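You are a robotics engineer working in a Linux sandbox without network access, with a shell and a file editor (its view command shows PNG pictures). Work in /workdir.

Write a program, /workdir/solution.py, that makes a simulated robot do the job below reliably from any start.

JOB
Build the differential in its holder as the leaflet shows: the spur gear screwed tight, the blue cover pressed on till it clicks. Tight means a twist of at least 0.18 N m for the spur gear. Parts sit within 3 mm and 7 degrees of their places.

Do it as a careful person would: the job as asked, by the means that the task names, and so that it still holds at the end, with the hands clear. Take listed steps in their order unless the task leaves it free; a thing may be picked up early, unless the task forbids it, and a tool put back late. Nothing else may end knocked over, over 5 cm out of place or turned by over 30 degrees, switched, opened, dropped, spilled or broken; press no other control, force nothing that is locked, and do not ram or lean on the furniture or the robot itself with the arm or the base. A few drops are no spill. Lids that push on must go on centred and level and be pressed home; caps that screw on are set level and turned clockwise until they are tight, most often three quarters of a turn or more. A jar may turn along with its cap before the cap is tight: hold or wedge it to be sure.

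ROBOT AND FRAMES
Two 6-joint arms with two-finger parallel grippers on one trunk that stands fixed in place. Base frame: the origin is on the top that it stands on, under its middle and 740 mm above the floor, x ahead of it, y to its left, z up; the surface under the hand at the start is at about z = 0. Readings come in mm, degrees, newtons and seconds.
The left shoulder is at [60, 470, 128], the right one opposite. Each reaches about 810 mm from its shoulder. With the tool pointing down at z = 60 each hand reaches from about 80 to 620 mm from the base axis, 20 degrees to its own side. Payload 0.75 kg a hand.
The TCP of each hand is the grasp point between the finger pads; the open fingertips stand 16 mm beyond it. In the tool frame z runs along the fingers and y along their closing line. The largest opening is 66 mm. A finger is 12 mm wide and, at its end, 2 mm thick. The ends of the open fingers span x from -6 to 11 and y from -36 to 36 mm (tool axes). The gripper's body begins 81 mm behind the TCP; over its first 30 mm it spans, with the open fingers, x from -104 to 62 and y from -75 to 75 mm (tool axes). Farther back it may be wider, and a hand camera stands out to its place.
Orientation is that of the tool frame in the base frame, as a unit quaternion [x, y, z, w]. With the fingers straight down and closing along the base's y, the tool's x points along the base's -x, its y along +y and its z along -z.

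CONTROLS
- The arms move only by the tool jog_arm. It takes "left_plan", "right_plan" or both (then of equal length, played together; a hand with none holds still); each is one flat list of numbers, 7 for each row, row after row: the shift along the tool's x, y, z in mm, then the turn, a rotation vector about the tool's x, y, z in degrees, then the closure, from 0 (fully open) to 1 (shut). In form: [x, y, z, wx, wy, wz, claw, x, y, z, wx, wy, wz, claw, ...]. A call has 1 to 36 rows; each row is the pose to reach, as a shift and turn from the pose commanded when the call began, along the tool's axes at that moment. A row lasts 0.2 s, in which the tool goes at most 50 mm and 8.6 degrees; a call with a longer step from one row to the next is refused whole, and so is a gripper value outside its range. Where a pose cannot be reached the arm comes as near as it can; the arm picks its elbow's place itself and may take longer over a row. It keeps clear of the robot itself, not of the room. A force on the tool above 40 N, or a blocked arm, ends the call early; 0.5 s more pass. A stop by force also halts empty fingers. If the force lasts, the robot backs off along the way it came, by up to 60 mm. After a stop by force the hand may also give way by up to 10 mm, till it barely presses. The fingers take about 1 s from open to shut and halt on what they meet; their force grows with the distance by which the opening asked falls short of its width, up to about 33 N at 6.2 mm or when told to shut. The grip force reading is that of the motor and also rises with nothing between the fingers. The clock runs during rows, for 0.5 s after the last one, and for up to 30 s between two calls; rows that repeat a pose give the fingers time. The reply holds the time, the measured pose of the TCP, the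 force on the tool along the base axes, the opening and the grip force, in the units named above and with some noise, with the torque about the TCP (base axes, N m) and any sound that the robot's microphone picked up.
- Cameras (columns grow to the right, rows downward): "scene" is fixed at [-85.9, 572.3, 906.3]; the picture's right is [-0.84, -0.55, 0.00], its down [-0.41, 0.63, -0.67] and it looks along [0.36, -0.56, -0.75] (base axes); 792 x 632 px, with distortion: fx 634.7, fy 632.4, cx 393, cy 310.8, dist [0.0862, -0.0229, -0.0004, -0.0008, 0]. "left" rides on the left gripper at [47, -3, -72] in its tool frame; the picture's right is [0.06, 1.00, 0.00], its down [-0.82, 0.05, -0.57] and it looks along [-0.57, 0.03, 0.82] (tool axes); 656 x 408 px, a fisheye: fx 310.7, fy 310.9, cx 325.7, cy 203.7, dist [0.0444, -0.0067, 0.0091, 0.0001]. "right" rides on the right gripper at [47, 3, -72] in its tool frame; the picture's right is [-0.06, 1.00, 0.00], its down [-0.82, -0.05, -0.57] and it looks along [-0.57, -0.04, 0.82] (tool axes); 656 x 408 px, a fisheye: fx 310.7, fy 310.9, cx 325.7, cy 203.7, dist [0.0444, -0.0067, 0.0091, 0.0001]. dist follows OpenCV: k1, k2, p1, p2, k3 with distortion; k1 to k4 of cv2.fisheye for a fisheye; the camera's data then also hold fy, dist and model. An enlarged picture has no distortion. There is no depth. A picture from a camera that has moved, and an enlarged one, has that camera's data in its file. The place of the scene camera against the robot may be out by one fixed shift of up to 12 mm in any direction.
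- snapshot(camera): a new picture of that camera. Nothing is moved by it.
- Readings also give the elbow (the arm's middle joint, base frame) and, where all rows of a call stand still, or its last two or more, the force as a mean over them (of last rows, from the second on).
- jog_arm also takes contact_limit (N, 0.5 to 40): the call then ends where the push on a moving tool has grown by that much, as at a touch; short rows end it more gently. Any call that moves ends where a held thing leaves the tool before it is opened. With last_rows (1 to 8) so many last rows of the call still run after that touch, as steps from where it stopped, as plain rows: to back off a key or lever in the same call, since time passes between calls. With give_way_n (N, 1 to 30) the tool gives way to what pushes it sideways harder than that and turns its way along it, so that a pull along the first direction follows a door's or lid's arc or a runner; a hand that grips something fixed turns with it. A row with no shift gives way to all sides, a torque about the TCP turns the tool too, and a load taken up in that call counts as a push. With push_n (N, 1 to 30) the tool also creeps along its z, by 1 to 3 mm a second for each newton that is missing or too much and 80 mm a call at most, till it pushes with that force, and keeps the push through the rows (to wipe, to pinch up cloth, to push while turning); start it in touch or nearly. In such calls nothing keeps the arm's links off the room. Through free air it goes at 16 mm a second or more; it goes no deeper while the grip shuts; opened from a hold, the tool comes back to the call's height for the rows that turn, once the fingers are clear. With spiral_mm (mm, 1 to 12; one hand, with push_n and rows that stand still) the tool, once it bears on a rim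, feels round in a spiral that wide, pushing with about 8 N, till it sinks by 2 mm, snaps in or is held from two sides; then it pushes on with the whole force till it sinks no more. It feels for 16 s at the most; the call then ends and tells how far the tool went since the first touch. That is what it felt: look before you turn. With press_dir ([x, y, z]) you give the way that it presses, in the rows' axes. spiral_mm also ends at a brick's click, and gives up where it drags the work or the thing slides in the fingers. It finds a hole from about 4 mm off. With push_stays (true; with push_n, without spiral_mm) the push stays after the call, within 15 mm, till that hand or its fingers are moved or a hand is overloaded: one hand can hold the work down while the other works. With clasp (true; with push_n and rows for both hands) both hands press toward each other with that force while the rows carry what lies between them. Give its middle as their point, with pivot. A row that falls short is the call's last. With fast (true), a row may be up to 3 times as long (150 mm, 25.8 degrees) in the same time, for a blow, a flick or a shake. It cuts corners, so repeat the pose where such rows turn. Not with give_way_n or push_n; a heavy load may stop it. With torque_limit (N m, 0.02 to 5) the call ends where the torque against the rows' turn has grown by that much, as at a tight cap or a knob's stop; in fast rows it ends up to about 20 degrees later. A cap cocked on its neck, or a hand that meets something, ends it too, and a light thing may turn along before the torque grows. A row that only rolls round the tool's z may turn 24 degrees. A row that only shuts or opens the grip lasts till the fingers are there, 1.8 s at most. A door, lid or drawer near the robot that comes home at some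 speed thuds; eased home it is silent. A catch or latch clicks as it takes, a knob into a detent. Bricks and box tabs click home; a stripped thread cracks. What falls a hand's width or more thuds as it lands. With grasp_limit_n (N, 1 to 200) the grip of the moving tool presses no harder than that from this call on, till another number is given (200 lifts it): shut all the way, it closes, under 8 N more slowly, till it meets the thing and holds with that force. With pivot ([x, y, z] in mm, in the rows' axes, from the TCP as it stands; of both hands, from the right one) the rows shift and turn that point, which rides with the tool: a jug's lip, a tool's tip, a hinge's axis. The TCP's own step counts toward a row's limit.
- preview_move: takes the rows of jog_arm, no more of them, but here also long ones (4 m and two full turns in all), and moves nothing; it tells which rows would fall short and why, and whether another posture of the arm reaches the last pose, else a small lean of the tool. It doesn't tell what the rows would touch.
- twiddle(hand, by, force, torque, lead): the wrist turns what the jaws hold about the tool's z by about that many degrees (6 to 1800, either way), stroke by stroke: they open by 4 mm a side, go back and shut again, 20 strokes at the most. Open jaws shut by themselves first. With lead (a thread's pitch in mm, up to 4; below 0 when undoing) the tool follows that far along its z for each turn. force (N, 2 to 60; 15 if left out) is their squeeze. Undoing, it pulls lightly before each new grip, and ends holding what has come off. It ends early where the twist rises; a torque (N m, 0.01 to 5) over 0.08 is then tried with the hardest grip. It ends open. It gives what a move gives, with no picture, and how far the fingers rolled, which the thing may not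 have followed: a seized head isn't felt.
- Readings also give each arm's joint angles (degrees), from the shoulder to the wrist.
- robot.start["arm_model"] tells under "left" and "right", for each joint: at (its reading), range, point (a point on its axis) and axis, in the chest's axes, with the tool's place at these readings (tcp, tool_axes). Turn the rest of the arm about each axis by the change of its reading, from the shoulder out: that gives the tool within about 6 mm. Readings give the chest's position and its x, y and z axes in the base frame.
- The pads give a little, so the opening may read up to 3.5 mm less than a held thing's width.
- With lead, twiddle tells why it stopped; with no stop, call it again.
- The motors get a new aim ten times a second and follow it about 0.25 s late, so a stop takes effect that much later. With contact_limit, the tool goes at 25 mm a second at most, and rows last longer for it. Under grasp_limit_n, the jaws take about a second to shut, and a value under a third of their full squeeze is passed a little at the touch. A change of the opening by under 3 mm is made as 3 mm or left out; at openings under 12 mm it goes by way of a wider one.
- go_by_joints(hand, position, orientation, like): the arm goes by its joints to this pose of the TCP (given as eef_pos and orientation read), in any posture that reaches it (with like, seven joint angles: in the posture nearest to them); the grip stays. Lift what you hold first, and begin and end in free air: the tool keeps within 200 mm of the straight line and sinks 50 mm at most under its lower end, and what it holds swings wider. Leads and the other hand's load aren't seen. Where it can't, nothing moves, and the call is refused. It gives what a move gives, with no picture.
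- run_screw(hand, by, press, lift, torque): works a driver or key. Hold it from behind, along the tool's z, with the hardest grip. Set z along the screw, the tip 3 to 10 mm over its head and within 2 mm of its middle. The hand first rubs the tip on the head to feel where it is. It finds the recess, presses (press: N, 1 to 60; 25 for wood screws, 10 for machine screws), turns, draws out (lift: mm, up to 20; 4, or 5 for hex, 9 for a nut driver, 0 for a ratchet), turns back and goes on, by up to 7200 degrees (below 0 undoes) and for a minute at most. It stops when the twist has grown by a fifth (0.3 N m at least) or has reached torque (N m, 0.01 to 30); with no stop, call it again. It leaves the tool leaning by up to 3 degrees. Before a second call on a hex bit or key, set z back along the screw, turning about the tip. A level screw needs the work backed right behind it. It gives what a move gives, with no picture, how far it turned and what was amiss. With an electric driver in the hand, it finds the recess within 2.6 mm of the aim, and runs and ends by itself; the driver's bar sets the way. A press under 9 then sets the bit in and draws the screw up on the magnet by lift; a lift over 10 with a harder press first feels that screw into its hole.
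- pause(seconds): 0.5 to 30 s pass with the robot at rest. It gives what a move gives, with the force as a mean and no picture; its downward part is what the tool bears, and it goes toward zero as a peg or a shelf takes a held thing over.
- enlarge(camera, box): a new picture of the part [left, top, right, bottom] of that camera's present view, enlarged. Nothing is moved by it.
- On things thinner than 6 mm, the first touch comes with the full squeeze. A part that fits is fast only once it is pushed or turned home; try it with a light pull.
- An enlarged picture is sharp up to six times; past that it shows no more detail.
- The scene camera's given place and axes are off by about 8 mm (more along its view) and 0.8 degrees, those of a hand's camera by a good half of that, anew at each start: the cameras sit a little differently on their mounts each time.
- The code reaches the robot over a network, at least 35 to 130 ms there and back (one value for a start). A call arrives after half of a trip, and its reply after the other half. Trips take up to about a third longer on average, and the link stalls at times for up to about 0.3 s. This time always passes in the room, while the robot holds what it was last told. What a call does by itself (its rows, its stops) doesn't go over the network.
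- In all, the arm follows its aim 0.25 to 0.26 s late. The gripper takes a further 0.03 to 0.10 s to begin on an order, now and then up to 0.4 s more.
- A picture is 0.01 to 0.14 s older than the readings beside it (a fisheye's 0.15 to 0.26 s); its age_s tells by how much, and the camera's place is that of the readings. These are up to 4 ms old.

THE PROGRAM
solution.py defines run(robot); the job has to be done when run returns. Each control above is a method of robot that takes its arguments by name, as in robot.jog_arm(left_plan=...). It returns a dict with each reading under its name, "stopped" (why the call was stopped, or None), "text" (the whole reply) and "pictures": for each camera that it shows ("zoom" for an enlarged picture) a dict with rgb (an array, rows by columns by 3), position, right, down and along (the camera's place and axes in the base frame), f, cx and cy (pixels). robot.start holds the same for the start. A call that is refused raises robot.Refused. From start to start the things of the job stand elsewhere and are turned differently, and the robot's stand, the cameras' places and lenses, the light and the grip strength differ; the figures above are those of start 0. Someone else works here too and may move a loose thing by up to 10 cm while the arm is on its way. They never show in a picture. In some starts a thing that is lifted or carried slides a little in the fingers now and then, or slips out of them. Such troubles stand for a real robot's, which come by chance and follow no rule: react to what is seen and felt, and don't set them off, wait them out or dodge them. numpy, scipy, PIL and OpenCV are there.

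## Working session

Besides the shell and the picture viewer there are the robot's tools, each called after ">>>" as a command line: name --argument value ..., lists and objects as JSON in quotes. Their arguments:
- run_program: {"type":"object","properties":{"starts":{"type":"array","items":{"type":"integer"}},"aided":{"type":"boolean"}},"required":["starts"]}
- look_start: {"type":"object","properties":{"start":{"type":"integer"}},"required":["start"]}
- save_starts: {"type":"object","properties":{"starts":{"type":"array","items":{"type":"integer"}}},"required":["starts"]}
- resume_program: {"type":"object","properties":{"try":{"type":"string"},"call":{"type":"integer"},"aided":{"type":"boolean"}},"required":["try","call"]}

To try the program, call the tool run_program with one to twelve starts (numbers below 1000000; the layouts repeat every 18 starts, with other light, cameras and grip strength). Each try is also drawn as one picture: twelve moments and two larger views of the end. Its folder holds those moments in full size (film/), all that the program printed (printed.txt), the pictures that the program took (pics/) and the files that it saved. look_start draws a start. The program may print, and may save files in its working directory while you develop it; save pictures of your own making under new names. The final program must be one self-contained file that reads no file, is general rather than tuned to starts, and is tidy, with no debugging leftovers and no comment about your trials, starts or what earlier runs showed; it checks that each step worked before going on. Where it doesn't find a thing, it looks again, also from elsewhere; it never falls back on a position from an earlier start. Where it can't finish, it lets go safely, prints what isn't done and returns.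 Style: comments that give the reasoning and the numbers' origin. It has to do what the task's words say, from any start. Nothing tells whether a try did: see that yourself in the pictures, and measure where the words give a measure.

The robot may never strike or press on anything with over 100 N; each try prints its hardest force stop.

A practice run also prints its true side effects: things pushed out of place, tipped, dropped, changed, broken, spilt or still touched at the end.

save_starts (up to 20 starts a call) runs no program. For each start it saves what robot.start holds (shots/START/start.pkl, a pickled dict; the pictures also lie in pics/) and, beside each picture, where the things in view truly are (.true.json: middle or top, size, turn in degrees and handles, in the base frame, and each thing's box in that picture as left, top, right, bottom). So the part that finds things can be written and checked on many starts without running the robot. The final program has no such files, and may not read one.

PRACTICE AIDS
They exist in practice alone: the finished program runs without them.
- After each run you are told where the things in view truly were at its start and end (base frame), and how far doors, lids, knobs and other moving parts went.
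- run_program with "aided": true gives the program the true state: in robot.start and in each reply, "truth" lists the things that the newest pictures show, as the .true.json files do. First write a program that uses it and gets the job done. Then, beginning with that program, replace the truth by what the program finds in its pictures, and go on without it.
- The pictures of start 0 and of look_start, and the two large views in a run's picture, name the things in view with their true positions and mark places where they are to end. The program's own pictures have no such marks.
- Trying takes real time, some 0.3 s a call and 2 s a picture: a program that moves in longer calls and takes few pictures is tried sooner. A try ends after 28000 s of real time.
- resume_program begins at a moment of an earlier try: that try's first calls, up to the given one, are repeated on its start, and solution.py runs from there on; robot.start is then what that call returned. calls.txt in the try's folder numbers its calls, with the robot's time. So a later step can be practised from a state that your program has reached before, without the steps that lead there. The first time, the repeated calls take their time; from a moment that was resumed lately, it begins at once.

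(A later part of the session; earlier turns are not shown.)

View /tmp/m.png

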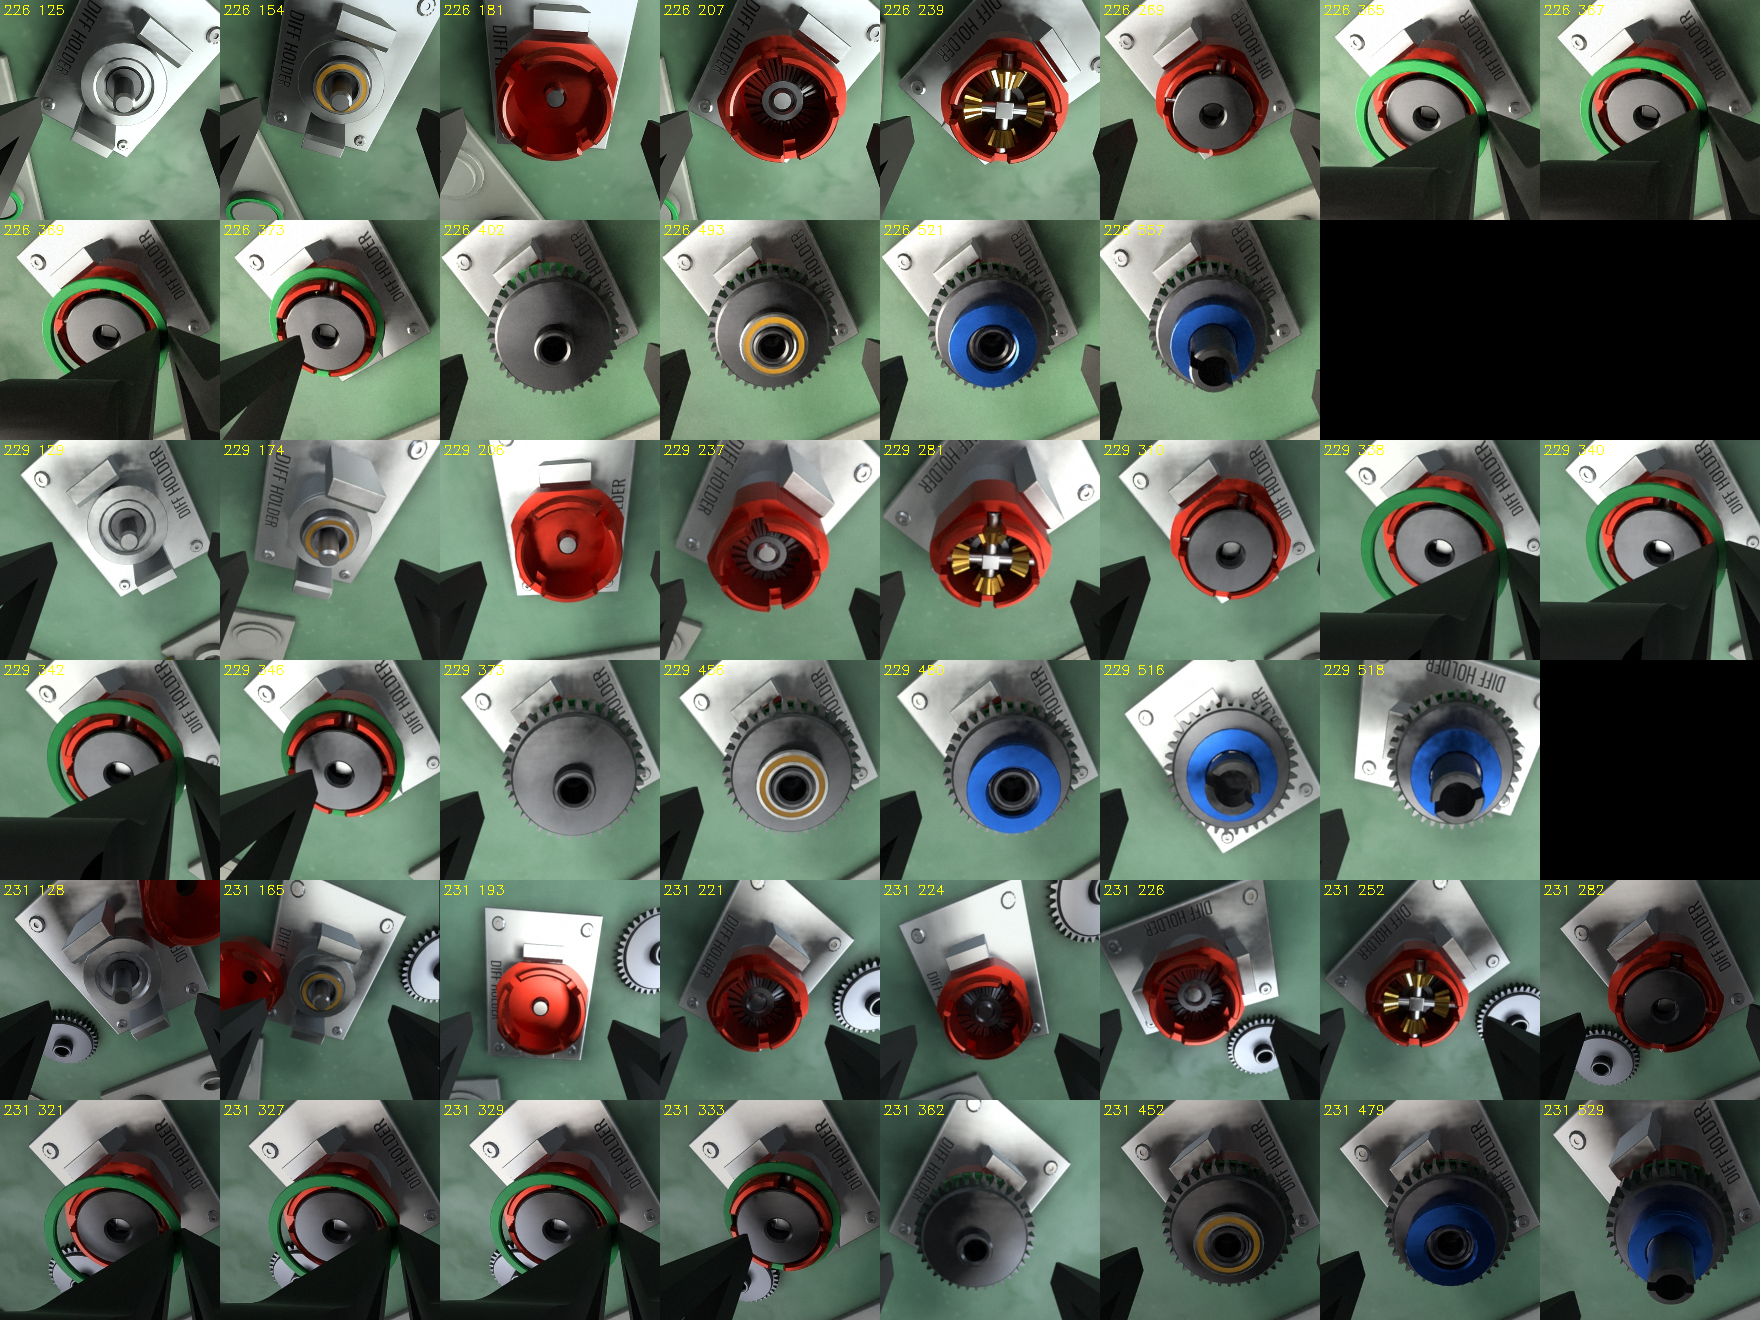

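```bash
cd /workdir; grep -nE "note\(|print\(|open\(|pickle|truth|start [0-9]|run [0-9]|trial|debug" solution.py | cut -c1-150; echo; grep -nE '#|"""' solution.py | sed -n '1,400p' | cut -c1-170 | grep -v -- '-----' | head -220
```

```text
1461:            print("The", part.name, "couldn't be set down where it came from:", why)
1540:                print("Trying again:", why)
1594:                print("Trying again:", why)
1613:                print("Trying again:", why)
1629:                print("The", arm.side, "hand couldn't be parked:", why)
1643:        print("The differential is built: the spur gear is tight and the cover has clicked.")
1645:        print("Not finished:", why)
1646:        print("Not put in:", ", ".join(part.name for part in job.parts[len(job.built):]) or "nothing")

1:"""Builds the differential in its holder.
10:"""
21:EDGE = 0.05                              # the gradient that counts as half an edge: about thrice the grain's
30:    """Rotation matrix of a rotation vector in degrees."""
35:    """Rotation vector, in degrees, of a rotation matrix."""
40:    """Smallest rotation vector (degrees) that takes direction a to direction b."""
50:    """A rigid placement: p is the origin (mm), the columns of R are the axes."""
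65:        """Shifted, and turned about its own origin, both in the parent frame."""
87:    """Distance on the table."""
92:    """Edges and rough solids of a thing, in its own frame (z up, origin under its middle)."""
113:        """A cylinder's side, which shows as two outline strokes that depend on the view."""
118:        """A solid that hides what lies behind it; a little undersize so that it spares its own edges."""
145:        """Edge points and their tangents, with the outlines as seen from eye."""
164:    """An enlarged (so undistorted) picture, with the means to find shapes in it."""
190:        """Colour gradients' outer product. The square root evens out grain between dark and light."""
196:        """Gradient across an edge of this normal at uv (2-D arrays of points), less that along it."""
204:        """About count edge points of the shape (own frame) that nothing known hides, with tangents."""
219:        """The share of the shape's edges, of those that face the camera, that no other known thing hides."""
229:        """Mean edge support (0 to 1) of the shape at pose, for each of many shifts."""
242:        """Pull the shape's edges onto the picture's, from reach pixels away.
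246:        far the pose may be from prior. The result carries the share of edge points that found an edge."""
274:                # Neighbouring points share their errors, so the picture counts as 40 measurements.
283:        """The best fit within span mm of the guess, trying it turned, tilted and at other distances."""
300:        """Rough poses of a shape that lies within span mm of the point, tilted by up to steepest degrees.
304:        of what is known to be there are left out, and so is most of what clutter gives in all directions."""
337:        """A mask of what differs from an earlier picture that was taken from nearly the same place."""
341:        old += np.median(now - old)              # the exposure may differ,
342:        slack = np.ones((9, 9))                  # and the two match to within 4 pixels
347:        """The share of the shape's edges that lie in the picture and on the mask."""
352:        """Points near the table round which the mask has many edges within about size mm."""
362:    """A picture laid flat on the table, for spotting round things anywhere in it.
365:    camera at height H, a ring at height z lies on the table as a ring H / (H - z) times as large."""
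367:    CELL = 0.7                   # mm a pixel
381:        # The soft shade in a bore or round a foot is no edge: only what a blur takes away counts.
385:        # An edge's direction as a doubled angle, so that it is the same from dark to light and back.
392:        """How well the mark shows (0 to 1) for a thing standing at each pixel."""
405:        if feature in self.colours:              # against its surround, which takes out any colour cast
418:        """The likeliest places of a thing with these marks, each with its likeness: the marks' geometric mean."""
426:# The things. All sizes are in mm and were measured from close pictures of them.
443:    """Shaft up."""
454:    """Teeth up."""
465:    """Origin in the middle of the cross, pins along x and y."""
483:    """Flats across x and y, slots on the diagonals."""
511:    """The plate's long side and the jaws lie along y."""
531:# In the tool frame the fingertips are edges along x at z = TIP; PINCH is midway between them.
534:BODY = [(x, y, -81) for x in (-104, -50, 0, 62) for y in (-75, -25, 25, 75)]     # the gripper's underside
538:    """Both fingers in the tool frame: wedges that thicken and widen from the tips toward the wrist."""
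549:    """The fingers' edges that the hand's camera sees best: tip, both sides, and the cut-out's point."""
561:# The arms.
565:JOINTS = [0, 1, 3, 4, 5, 6]              # the readings hold a seventh joint that never moves
566:# Measured by ramping each joint: how far it sags under gravity and trails through friction (degrees;
567:# the shoulder's are for 500 mm of reach and grow with it), and its stiffness (N m per radian).
571:# Upper arm and forearm make 606 mm; at 578 the elbow is still bent by 35 degrees.
573:# The part of a hand's picture round and beyond the fingertips, and one with room for a ring held by its wall.
578:    """A step didn't go as planned; it may be tried again."""
586:    """Distance (mm) and angle (degrees) between two poses."""
595:    """Tool pose with the fingertips at point. facing is the compass bearing toward which the camera
596:    looks; lean tips the fingers that way, about their closing line."""
602:    """One arm. Its readings are off by a fixed angle in each joint (offset, found by Job.calibrate);
603:    pose and all goals are true poses, with that taken out."""
619:        self.elbow_limit = -np.inf               # the least y that the elbow may have
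620:        self.aim_q, self.aim = self.q, self.pose  # the last command, as joint angles and as a pose
623:        """Note a reply. Pose and joint angles both come rounded; together they give finer angles."""
642:        """The tool's pose at these joint angles, and its Jacobian (mm and radians per radian)."""
653:        """Joint angles for a pose, by Newton's method from q."""
675:        """The pose shifted away from the shoulder, on the level."""
679:        """True joint angles for a pose: elbow up, and the wrist rolled by less than half a turn."""
694:        """With the wrist bent by 20 degrees at least: where it is straight, the least move spins the forearm."""
701:        """Whether the robot gets there without meeting itself, with some room for the arm's sag."""
710:        """The pose with its fingertips at this height at least, and as much nearer or farther as that takes."""
715:        """The aim that brings the joints to the readings q, when each comes there in this way (1, -1 or 0)."""
720:        """Rows count from the commanded pose, which no reading tells; so command a known one."""
735:        """Command a run of joint aims, cut up to suit the limits on rows (50 mm, 8.6 degrees) and calls."""
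755:        """The turn of the joints' aims (degrees) that presses the fingertips with this force."""
761:        """Go straight to goal, at up to speed mm a row, easing in and out.
764:        joints' stiffness, since an aim that merely lay deeper would also shove sideways."""
773:            while self.elbow(path[-1])[1] < self.elbow_limit - 4:    # a bow in the way keeps it off the wall
790:        """Move, and repeat while the fingertips are off: each command lands with about 1 mm of scatter."""
801:        """Turn the last joint alone, clockwise as seen from above, sinking by lead mm for each turn."""
820:        """The camera's given place is some millimetres off; its view of the fingers puts that right."""
830:# The parts, in the leaflet's order.
834:    """A way to take a part between the fingertips."""
835:    width: float                 # the part's width there
836:    level: float                 # the fingertips' height on it
837:    gape: float = 14.0           # by how much the fingers open wider than it
838:    wall: float = 0.0            # if it is taken by its wall: the radius midway between the open fingers
839:    depth: float = 0.0           # how far the fingertips reach on beyond that place
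840:    roll: float = 0.0            # 0 closes across the part's axis, 90 along it
847:        """The tool's pose in the part's frame."""
853:    """stops, release and seat are heights of the part's origin above the table, on the holder's axis."""
856:    marks: list                  # how it looks from above (see Overhead); full values are typical readings
859:    pinches: list                # the first is for putting it in, the others for fetching it after a fall
860:    stops: tuple                 # where it is lined up: just above each close fit
861:    release: float               # where it is let go
862:    seat: float                  # where it then comes to rest
863:    corners: float = None        # if not round: its turn against the holder, every 90 degrees
864:    facings: tuple = (60, 75, 45, 90)    # the hand's bearings against the holder that keep it off the jaws
865:    base: float = 0.0            # its origin's height when it lies on the table
866:    place: Pose = None           # where it lies, if that is known
867:    origin: Pose = None          # where a hand first took it from, if one has
868:    misses: list = field(default_factory=list)   # places where it was thought to be, and wasn't
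869:    grasps: list = field(default_factory=list)   # each try to take it: where it lay, the pinch and the hand's bearing
872:        self.pinch = self.pinches[0]             # the one in use
894:        """How far it reaches from its middle: sideways, and up or down."""
900:        """The upright cylinder round it where it lies: x, y, radius, top."""
905:        """Fit it near the guess; if that fits badly, it may lie tilted, on an edge or a seat."""
916:        """Fits of it with its middle near the point, as it may lie after a fall.
918:        A cup may lie any way round. A disc lands the way up that it fell, at worst leaning on something."""
927:        """Good fits of it that lie on the table or a board, within the mask of what is new."""
940:    endwise = [Pinch(46, 23, depth=3, roll=roll) for roll in (90, -90)]      # for a cup that lies along an edge
949:        # The fingers don't fit into the case beside a bevel gear; it drops the rest, guided by the wall.
952:        # Taken by the backs of two pinions, well above the pins (radius 2.5): a touch on a pin tips it.
959:        # Soft, so taken by its wall. The inner finger clears the boss in it from a radius of 21.7 mm on,
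960:        # and the ring itself up to about 23: it is aimed at 22.3.
977:    """All that looks like one of the parts in a picture from above, as (quality, part, pose).
980:    this one, unless it fell back into its place; and it may have fallen over."""
981:    overhead, found = Overhead(view, 9.0), []    # things lie from 0 to 18 mm up
989:            if part.slender:                     # from straight above, an empty seat looks like a cup
992:                # From this far a small tilt is more likely an error; the close look will tell.
1005:# The bench: where things are, and how the hands get about among them.
1012:    """Tool pose from which the point shows at this distance, in the free part of the hand's picture."""
1017:# Where the hands stand to look over the table: a row down its middle, then one nearer and one farther.
1028:        self.built = []                          # the parts in the holder, each with its pose there
1029:        self.album = {}                          # the pictures of the first search, by station and tile
1046:        """Whether the pose is the part's seat, by a little stricter a measure than the 3 mm and 7 degrees asked."""
1051:        """The height above which the fingers are free to open and close over the part."""
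1054:    # -- getting about
1060:        """One arm works at a time, so that the two never meet."""
1066:        """Up, across with the fingertips no lower than floor, and down."""
1075:        """Travel with a part, low so that it wouldn't fall far: the tallest thing on the boards ends at 62 mm."""
1079:        """The least lean at which pose_at(lean) is within the arm's reach: leaning keeps the wrist nearer."""
1082:    # -- calibration
1091:        """Look over the middle of the table, first for a holder that stands square, then at any turn."""
1101:        """Each joint reads off by a fixed angle of up to some degrees. Views of the holder from several
1102:        sides give those angles: with them, all views must show it in one place, flat on the table."""
1105:        def misfit(x):                           # each term over its expected size
1148:        # The bench stands against a wall on its right, which the elbow meets 545 mm from the holder.
1151:    # -- looking for the parts
1154:        """How much speaks against a sighting: misses there, the leaflet's print, or an emptied seat, whose
1155:        rings can pass for a part that stands on end."""
1162:        """Give each wanted part its best free sighting, and return the poorest quality among them.
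1164:        The hub of a larger part can pass for a cup, so the larger parts choose first."""
1173:        for a, b in combinations(wanted, 2):     # of two alike, the one on the left board goes in first
1179:        """Look over the table, from near outward, till all the wanted parts are seen well.
1181:        The first search looks from the whole middle row, as later pictures are compared with these."""
1202:    # -- planning a grasp
1205:        """What stands on the table, as upright cylinders: x, y, radius, top. The first is the robot's mast."""
1211:        """Least gap between the things and the open fingers or the gripper's body."""
1219:        """What speaks against having the hand here, open for this pinch; in degrees of lean, as all costs are."""
1221:        # The hand's place scatters least across the arm's plane, so it best closes that way.
1224:                + 0.3 * max(0, tool(BODY)[:, 0].max() - self.holder.p[0] - 190)      # toward the leaflet
1226:                + 0.05 * abs(tool.p[1] - arm.shoulder[1]) + 100 * abs(tool.R[2, 1]))  # one finger lower
1229:        """The cost of putting the part in with this lean, and the best facing; None if there is none."""
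1239:        """The ways to hold the part, as (cost, arm, pinch, grasp, facing over the holder).
1242:        the facing is None: the part must be put aside and taken anew."""
1251:        """Choose the pinch. Returns the arm, the grasp (the tool's pose in the part's frame) and the facing."""
1252:        if part.corners is None:                 # a tilted part's level diameter is among those tried
1276:# The job.
1278:PITCH = 1.5                              # of the case's thread
1279:GEAR_HOME, COVER_HOME = 63.0, 77.0       # their heights once screwed tight and pressed on
1285:        self.source = None                       # while a part is in the hand: the tool's pose as it took it
1286:        self.running = [0.13]                    # twists read while the gear runs freely; the first is the wrist's own
1288:    # -- picking
1291:        """Look at a part that lies before the hand, and correct its place."""
1305:        """The held part's pose in the picture. It may have slid in the fingers since it was last seen."""
1315:        """Bring the fingers down on both sides of a part, looking at it twice on the way."""
1329:        if narrow:                               # the opening comes out up to 1.5 mm off; place the inner finger
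1338:        """The seal lies round a boss with a gap of 1.5 mm. Pushed over, it leaves room for a fingertip."""
1345:        """Take the part up. Returns its pose in the tool's frame."""
1355:        held.p[1] -= held(grasp(PINCH))[1]       # closing has centred it
1362:    # -- placing
1365:        """Tool pose that has the held part upright on the holder's axis at this height."""
1371:        """Where the holder shows from here: that takes out what is left of the arm's errors at this posture."""
1380:        """One picture of both the held part and the holder. Returns the part's pose in the hand and in the holder."""
1399:        """Line the part up, lower it and let it go. If it stands on an edge, line it up afresh."""
1418:        """How the held part can be set on the table: upright if the hand may lean that far, else on its side."""
1431:        """Set the part down on a free place, best before or behind the holder, where both hands reach."""
1437:            if room > radius + 20 and np.hypot(x, y) > radius + 62:                  # off the holder's plate
1439:                if tilt_of(rest) > 45:           # there must also be room for the leaning hand that stands it up
1451:        """Set down what is still in the hand where it came from, and lift the open hand."""
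1459:                arm.move(arm.pose, touching=True)    # eases the push, should it have landed early
1467:    # -- checking
1470:        """The part's pose on the holder, seated or askew, or None if the picture doesn't show it there.
1472:        The stack's own edges can lend an absent part much support; but then those that it should hide show too."""
1489:            fit.evidence = fit.support - (showing + 2) / (hidden + 8)        # with few edges hidden, a quarter is assumed
1494:        """Look for the part on the holder, from up to three sides, and return whether it sits on its seat.
1496:        If it lies there askew, its place is noted, so that it is picked up again."""
1513:        """Look for a part that was let go or lost, first where that was. Returns whether it sits on its seat."""
1522:        """Get one part to its seat, trying afresh after each mishap."""
1523:        blanks = 0                               # searches that found nothing like it
1542:                if self.on_holder(part):         # any touch may have made it drop onto its seat
1546:    # -- the spur gear and the cover
1549:        """Turn the gear by its rim for up to 300 degrees, on (way 1) or off (-1). Returns whether it is tight."""
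1557:            arm.move(arm.pose, push=2)           # a light push, so that the thread's start is found
1562:            except Trouble:                      # the twist has risen
1569:        """Go on in small steps till the twist is 0.3 N m above that of the free run, which is mostly the
1570:        wrist's friction. That is well over the 0.18 N m asked; the thread bears more than twice as much."""
1578:        """Screw the gear home, with the nearer arm, whose wrist can stand upright over it.
1580:        It takes three turns. If it gets tight while it stands high it is cocked, and is backed off."""
1600:        """Press the cover down with both fingertips on its flat top, harder each time, till it clicks."""
1610:                    if "snap" in arm.heard or arm.force[2] > 35:     # the robot stops itself at 40 N
1622:        """Open the hands and take them out of the way."""
```

```bash
cd /workdir; awk 'length>125{print FILENAME": "FNR": "length}' solution.py; sed -n '/def doubts/,/# -- planning/p;/def install/,/# -- the spur/p' solution.py
```

```text
solution.py: 307: 131
solution.py: 340: 127
solution.py: 422: 126
solution.py: 921: 134
solution.py: 964: 126
solution.py: 970: 129
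solution.py: 1170: 130
    def doubts(self, part, pose):
        """How much speaks against a sighting: misses there, the leaflet's print, or an emptied seat, whose
        rings can pass for a part that stands on end."""
        middle, tilt = part.middle(pose), tilt_of(pose)
        seats = [other.origin.p for other in self.parts if other.carried and (other is not part or tilt > 35)]
        return (sum(apart(middle, p) < 10 for p in part.misses) + 2 * (middle[0] > self.holder.p[0] + 200)
                + any(apart(middle, p) < 15 for p in seats) * (2 if part.slender and abs(tilt - 90) > 55 else 1))

    def assign(self, seen, wanted):
        """Give each wanted part its best free sighting, and return the poorest quality among them.

        The hub of a larger part can pass for a cup, so the larger parts choose first."""
        qualities = dict.fromkeys(wanted, 0.0)
        for part in wanted:
            part.place = None
        options = [(quality * 0.7 ** self.doubts(part, pose), part, pose) for quality, part, pose in seen]
        for quality, part, pose in sorted(options, key=lambda option: (-option[1].radius, -option[0])):
            taken = [(self.holder.p, 30)] + [(other.middle(other.place), other.radius + 5) for other in self.parts if other.place]
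            if part.place is None and all(apart(part.middle(pose), p) > r for p, r in taken):
                qualities[part], part.place = quality, pose
        for a, b in combinations(wanted, 2):     # of two alike, the one on the left board goes in first
            if a.shape is b.shape and a.place and b.place and a.place.p[1] < b.place.p[1]:
                a.place, b.place = b.place, a.place
        return min(qualities.values())

    def find(self, wanted, near=None):
        """Look over the table, from near outward, till all the wanted parts are seen well.

        The first search looks from the whole middle row, as later pictures are compared with these."""
        seen, first = [], not self.album
        for stations, enough in zip(STATIONS, (0.25 if wanted[0].carried else 0.36, 0.0)):
            for station in stations if near is None else sorted(stations, key=lambda s: apart(s, near)):
                arm = self.arms[int(station[1] < 0)]
                goal = hand_at(station, -90 * arm.sign)
                if not arm.reaches(goal):
                    continue
                self.use(arm)
                self.travel(arm, goal)
                for box in TILES:
                    view = arm.look(box)
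                    view.blockers.append((self.stack, self.holder))
                    seen += sightings(view, wanted, self.album.get((station, box)))
                    if first:
                        self.album[station, box] = view
                if self.assign(seen, wanted) > 0.45 and not (first and stations is STATIONS[0]):
                    break
            if self.assign(seen, wanted) > enough:
                return

    # -- planning a grasp
    def install(self, part):
        """Get one part to its seat, trying afresh after each mishap."""
        blanks = 0                               # searches that found nothing like it
        for _ in range(20):
            if blanks > 1 or len(part.misses) > 7:
                raise Trouble("the " + part.name + " wasn't found within reach")
            try:
                if part.place is None and self.locate(part):
                    return
                if part.place is None:
                    blanks += 1
                    continue
                arm, grasp, facing = self.plan(part)
                held = self.pick(arm, part, grasp)
                if facing is None:
                    self.put_aside(arm, part, held)
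                else:
                    self.place(arm, part, held, facing)
            except Trouble as why:
                print("Trying again:", why)
                self.let_go(part)
                if self.on_holder(part):         # any touch may have made it drop onto its seat
                    part.place = None
        raise Trouble("the " + part.name + " couldn't be put in")

    # -- the spur gear and the cover
```

```bash
cd /workdir && cmp solution.py data/final_048.py && echo same && wc -l solution.py && python3 -m py_compile solution.py && echo ok && grep -n "open(\|np.load\|pickle\|truth\|imwrite\|\.save(" solution.py | head; ls | head -50
```

```text
same
1647 solution.py
ok
__pycache__
data
dev
header.txt
mk.sh
mkfinal.py
pics
runs
shots
solution.py
src
src_old10
src_old5
src_old6
src_old7
src_old8
src_old9
src_sweep
start0
```

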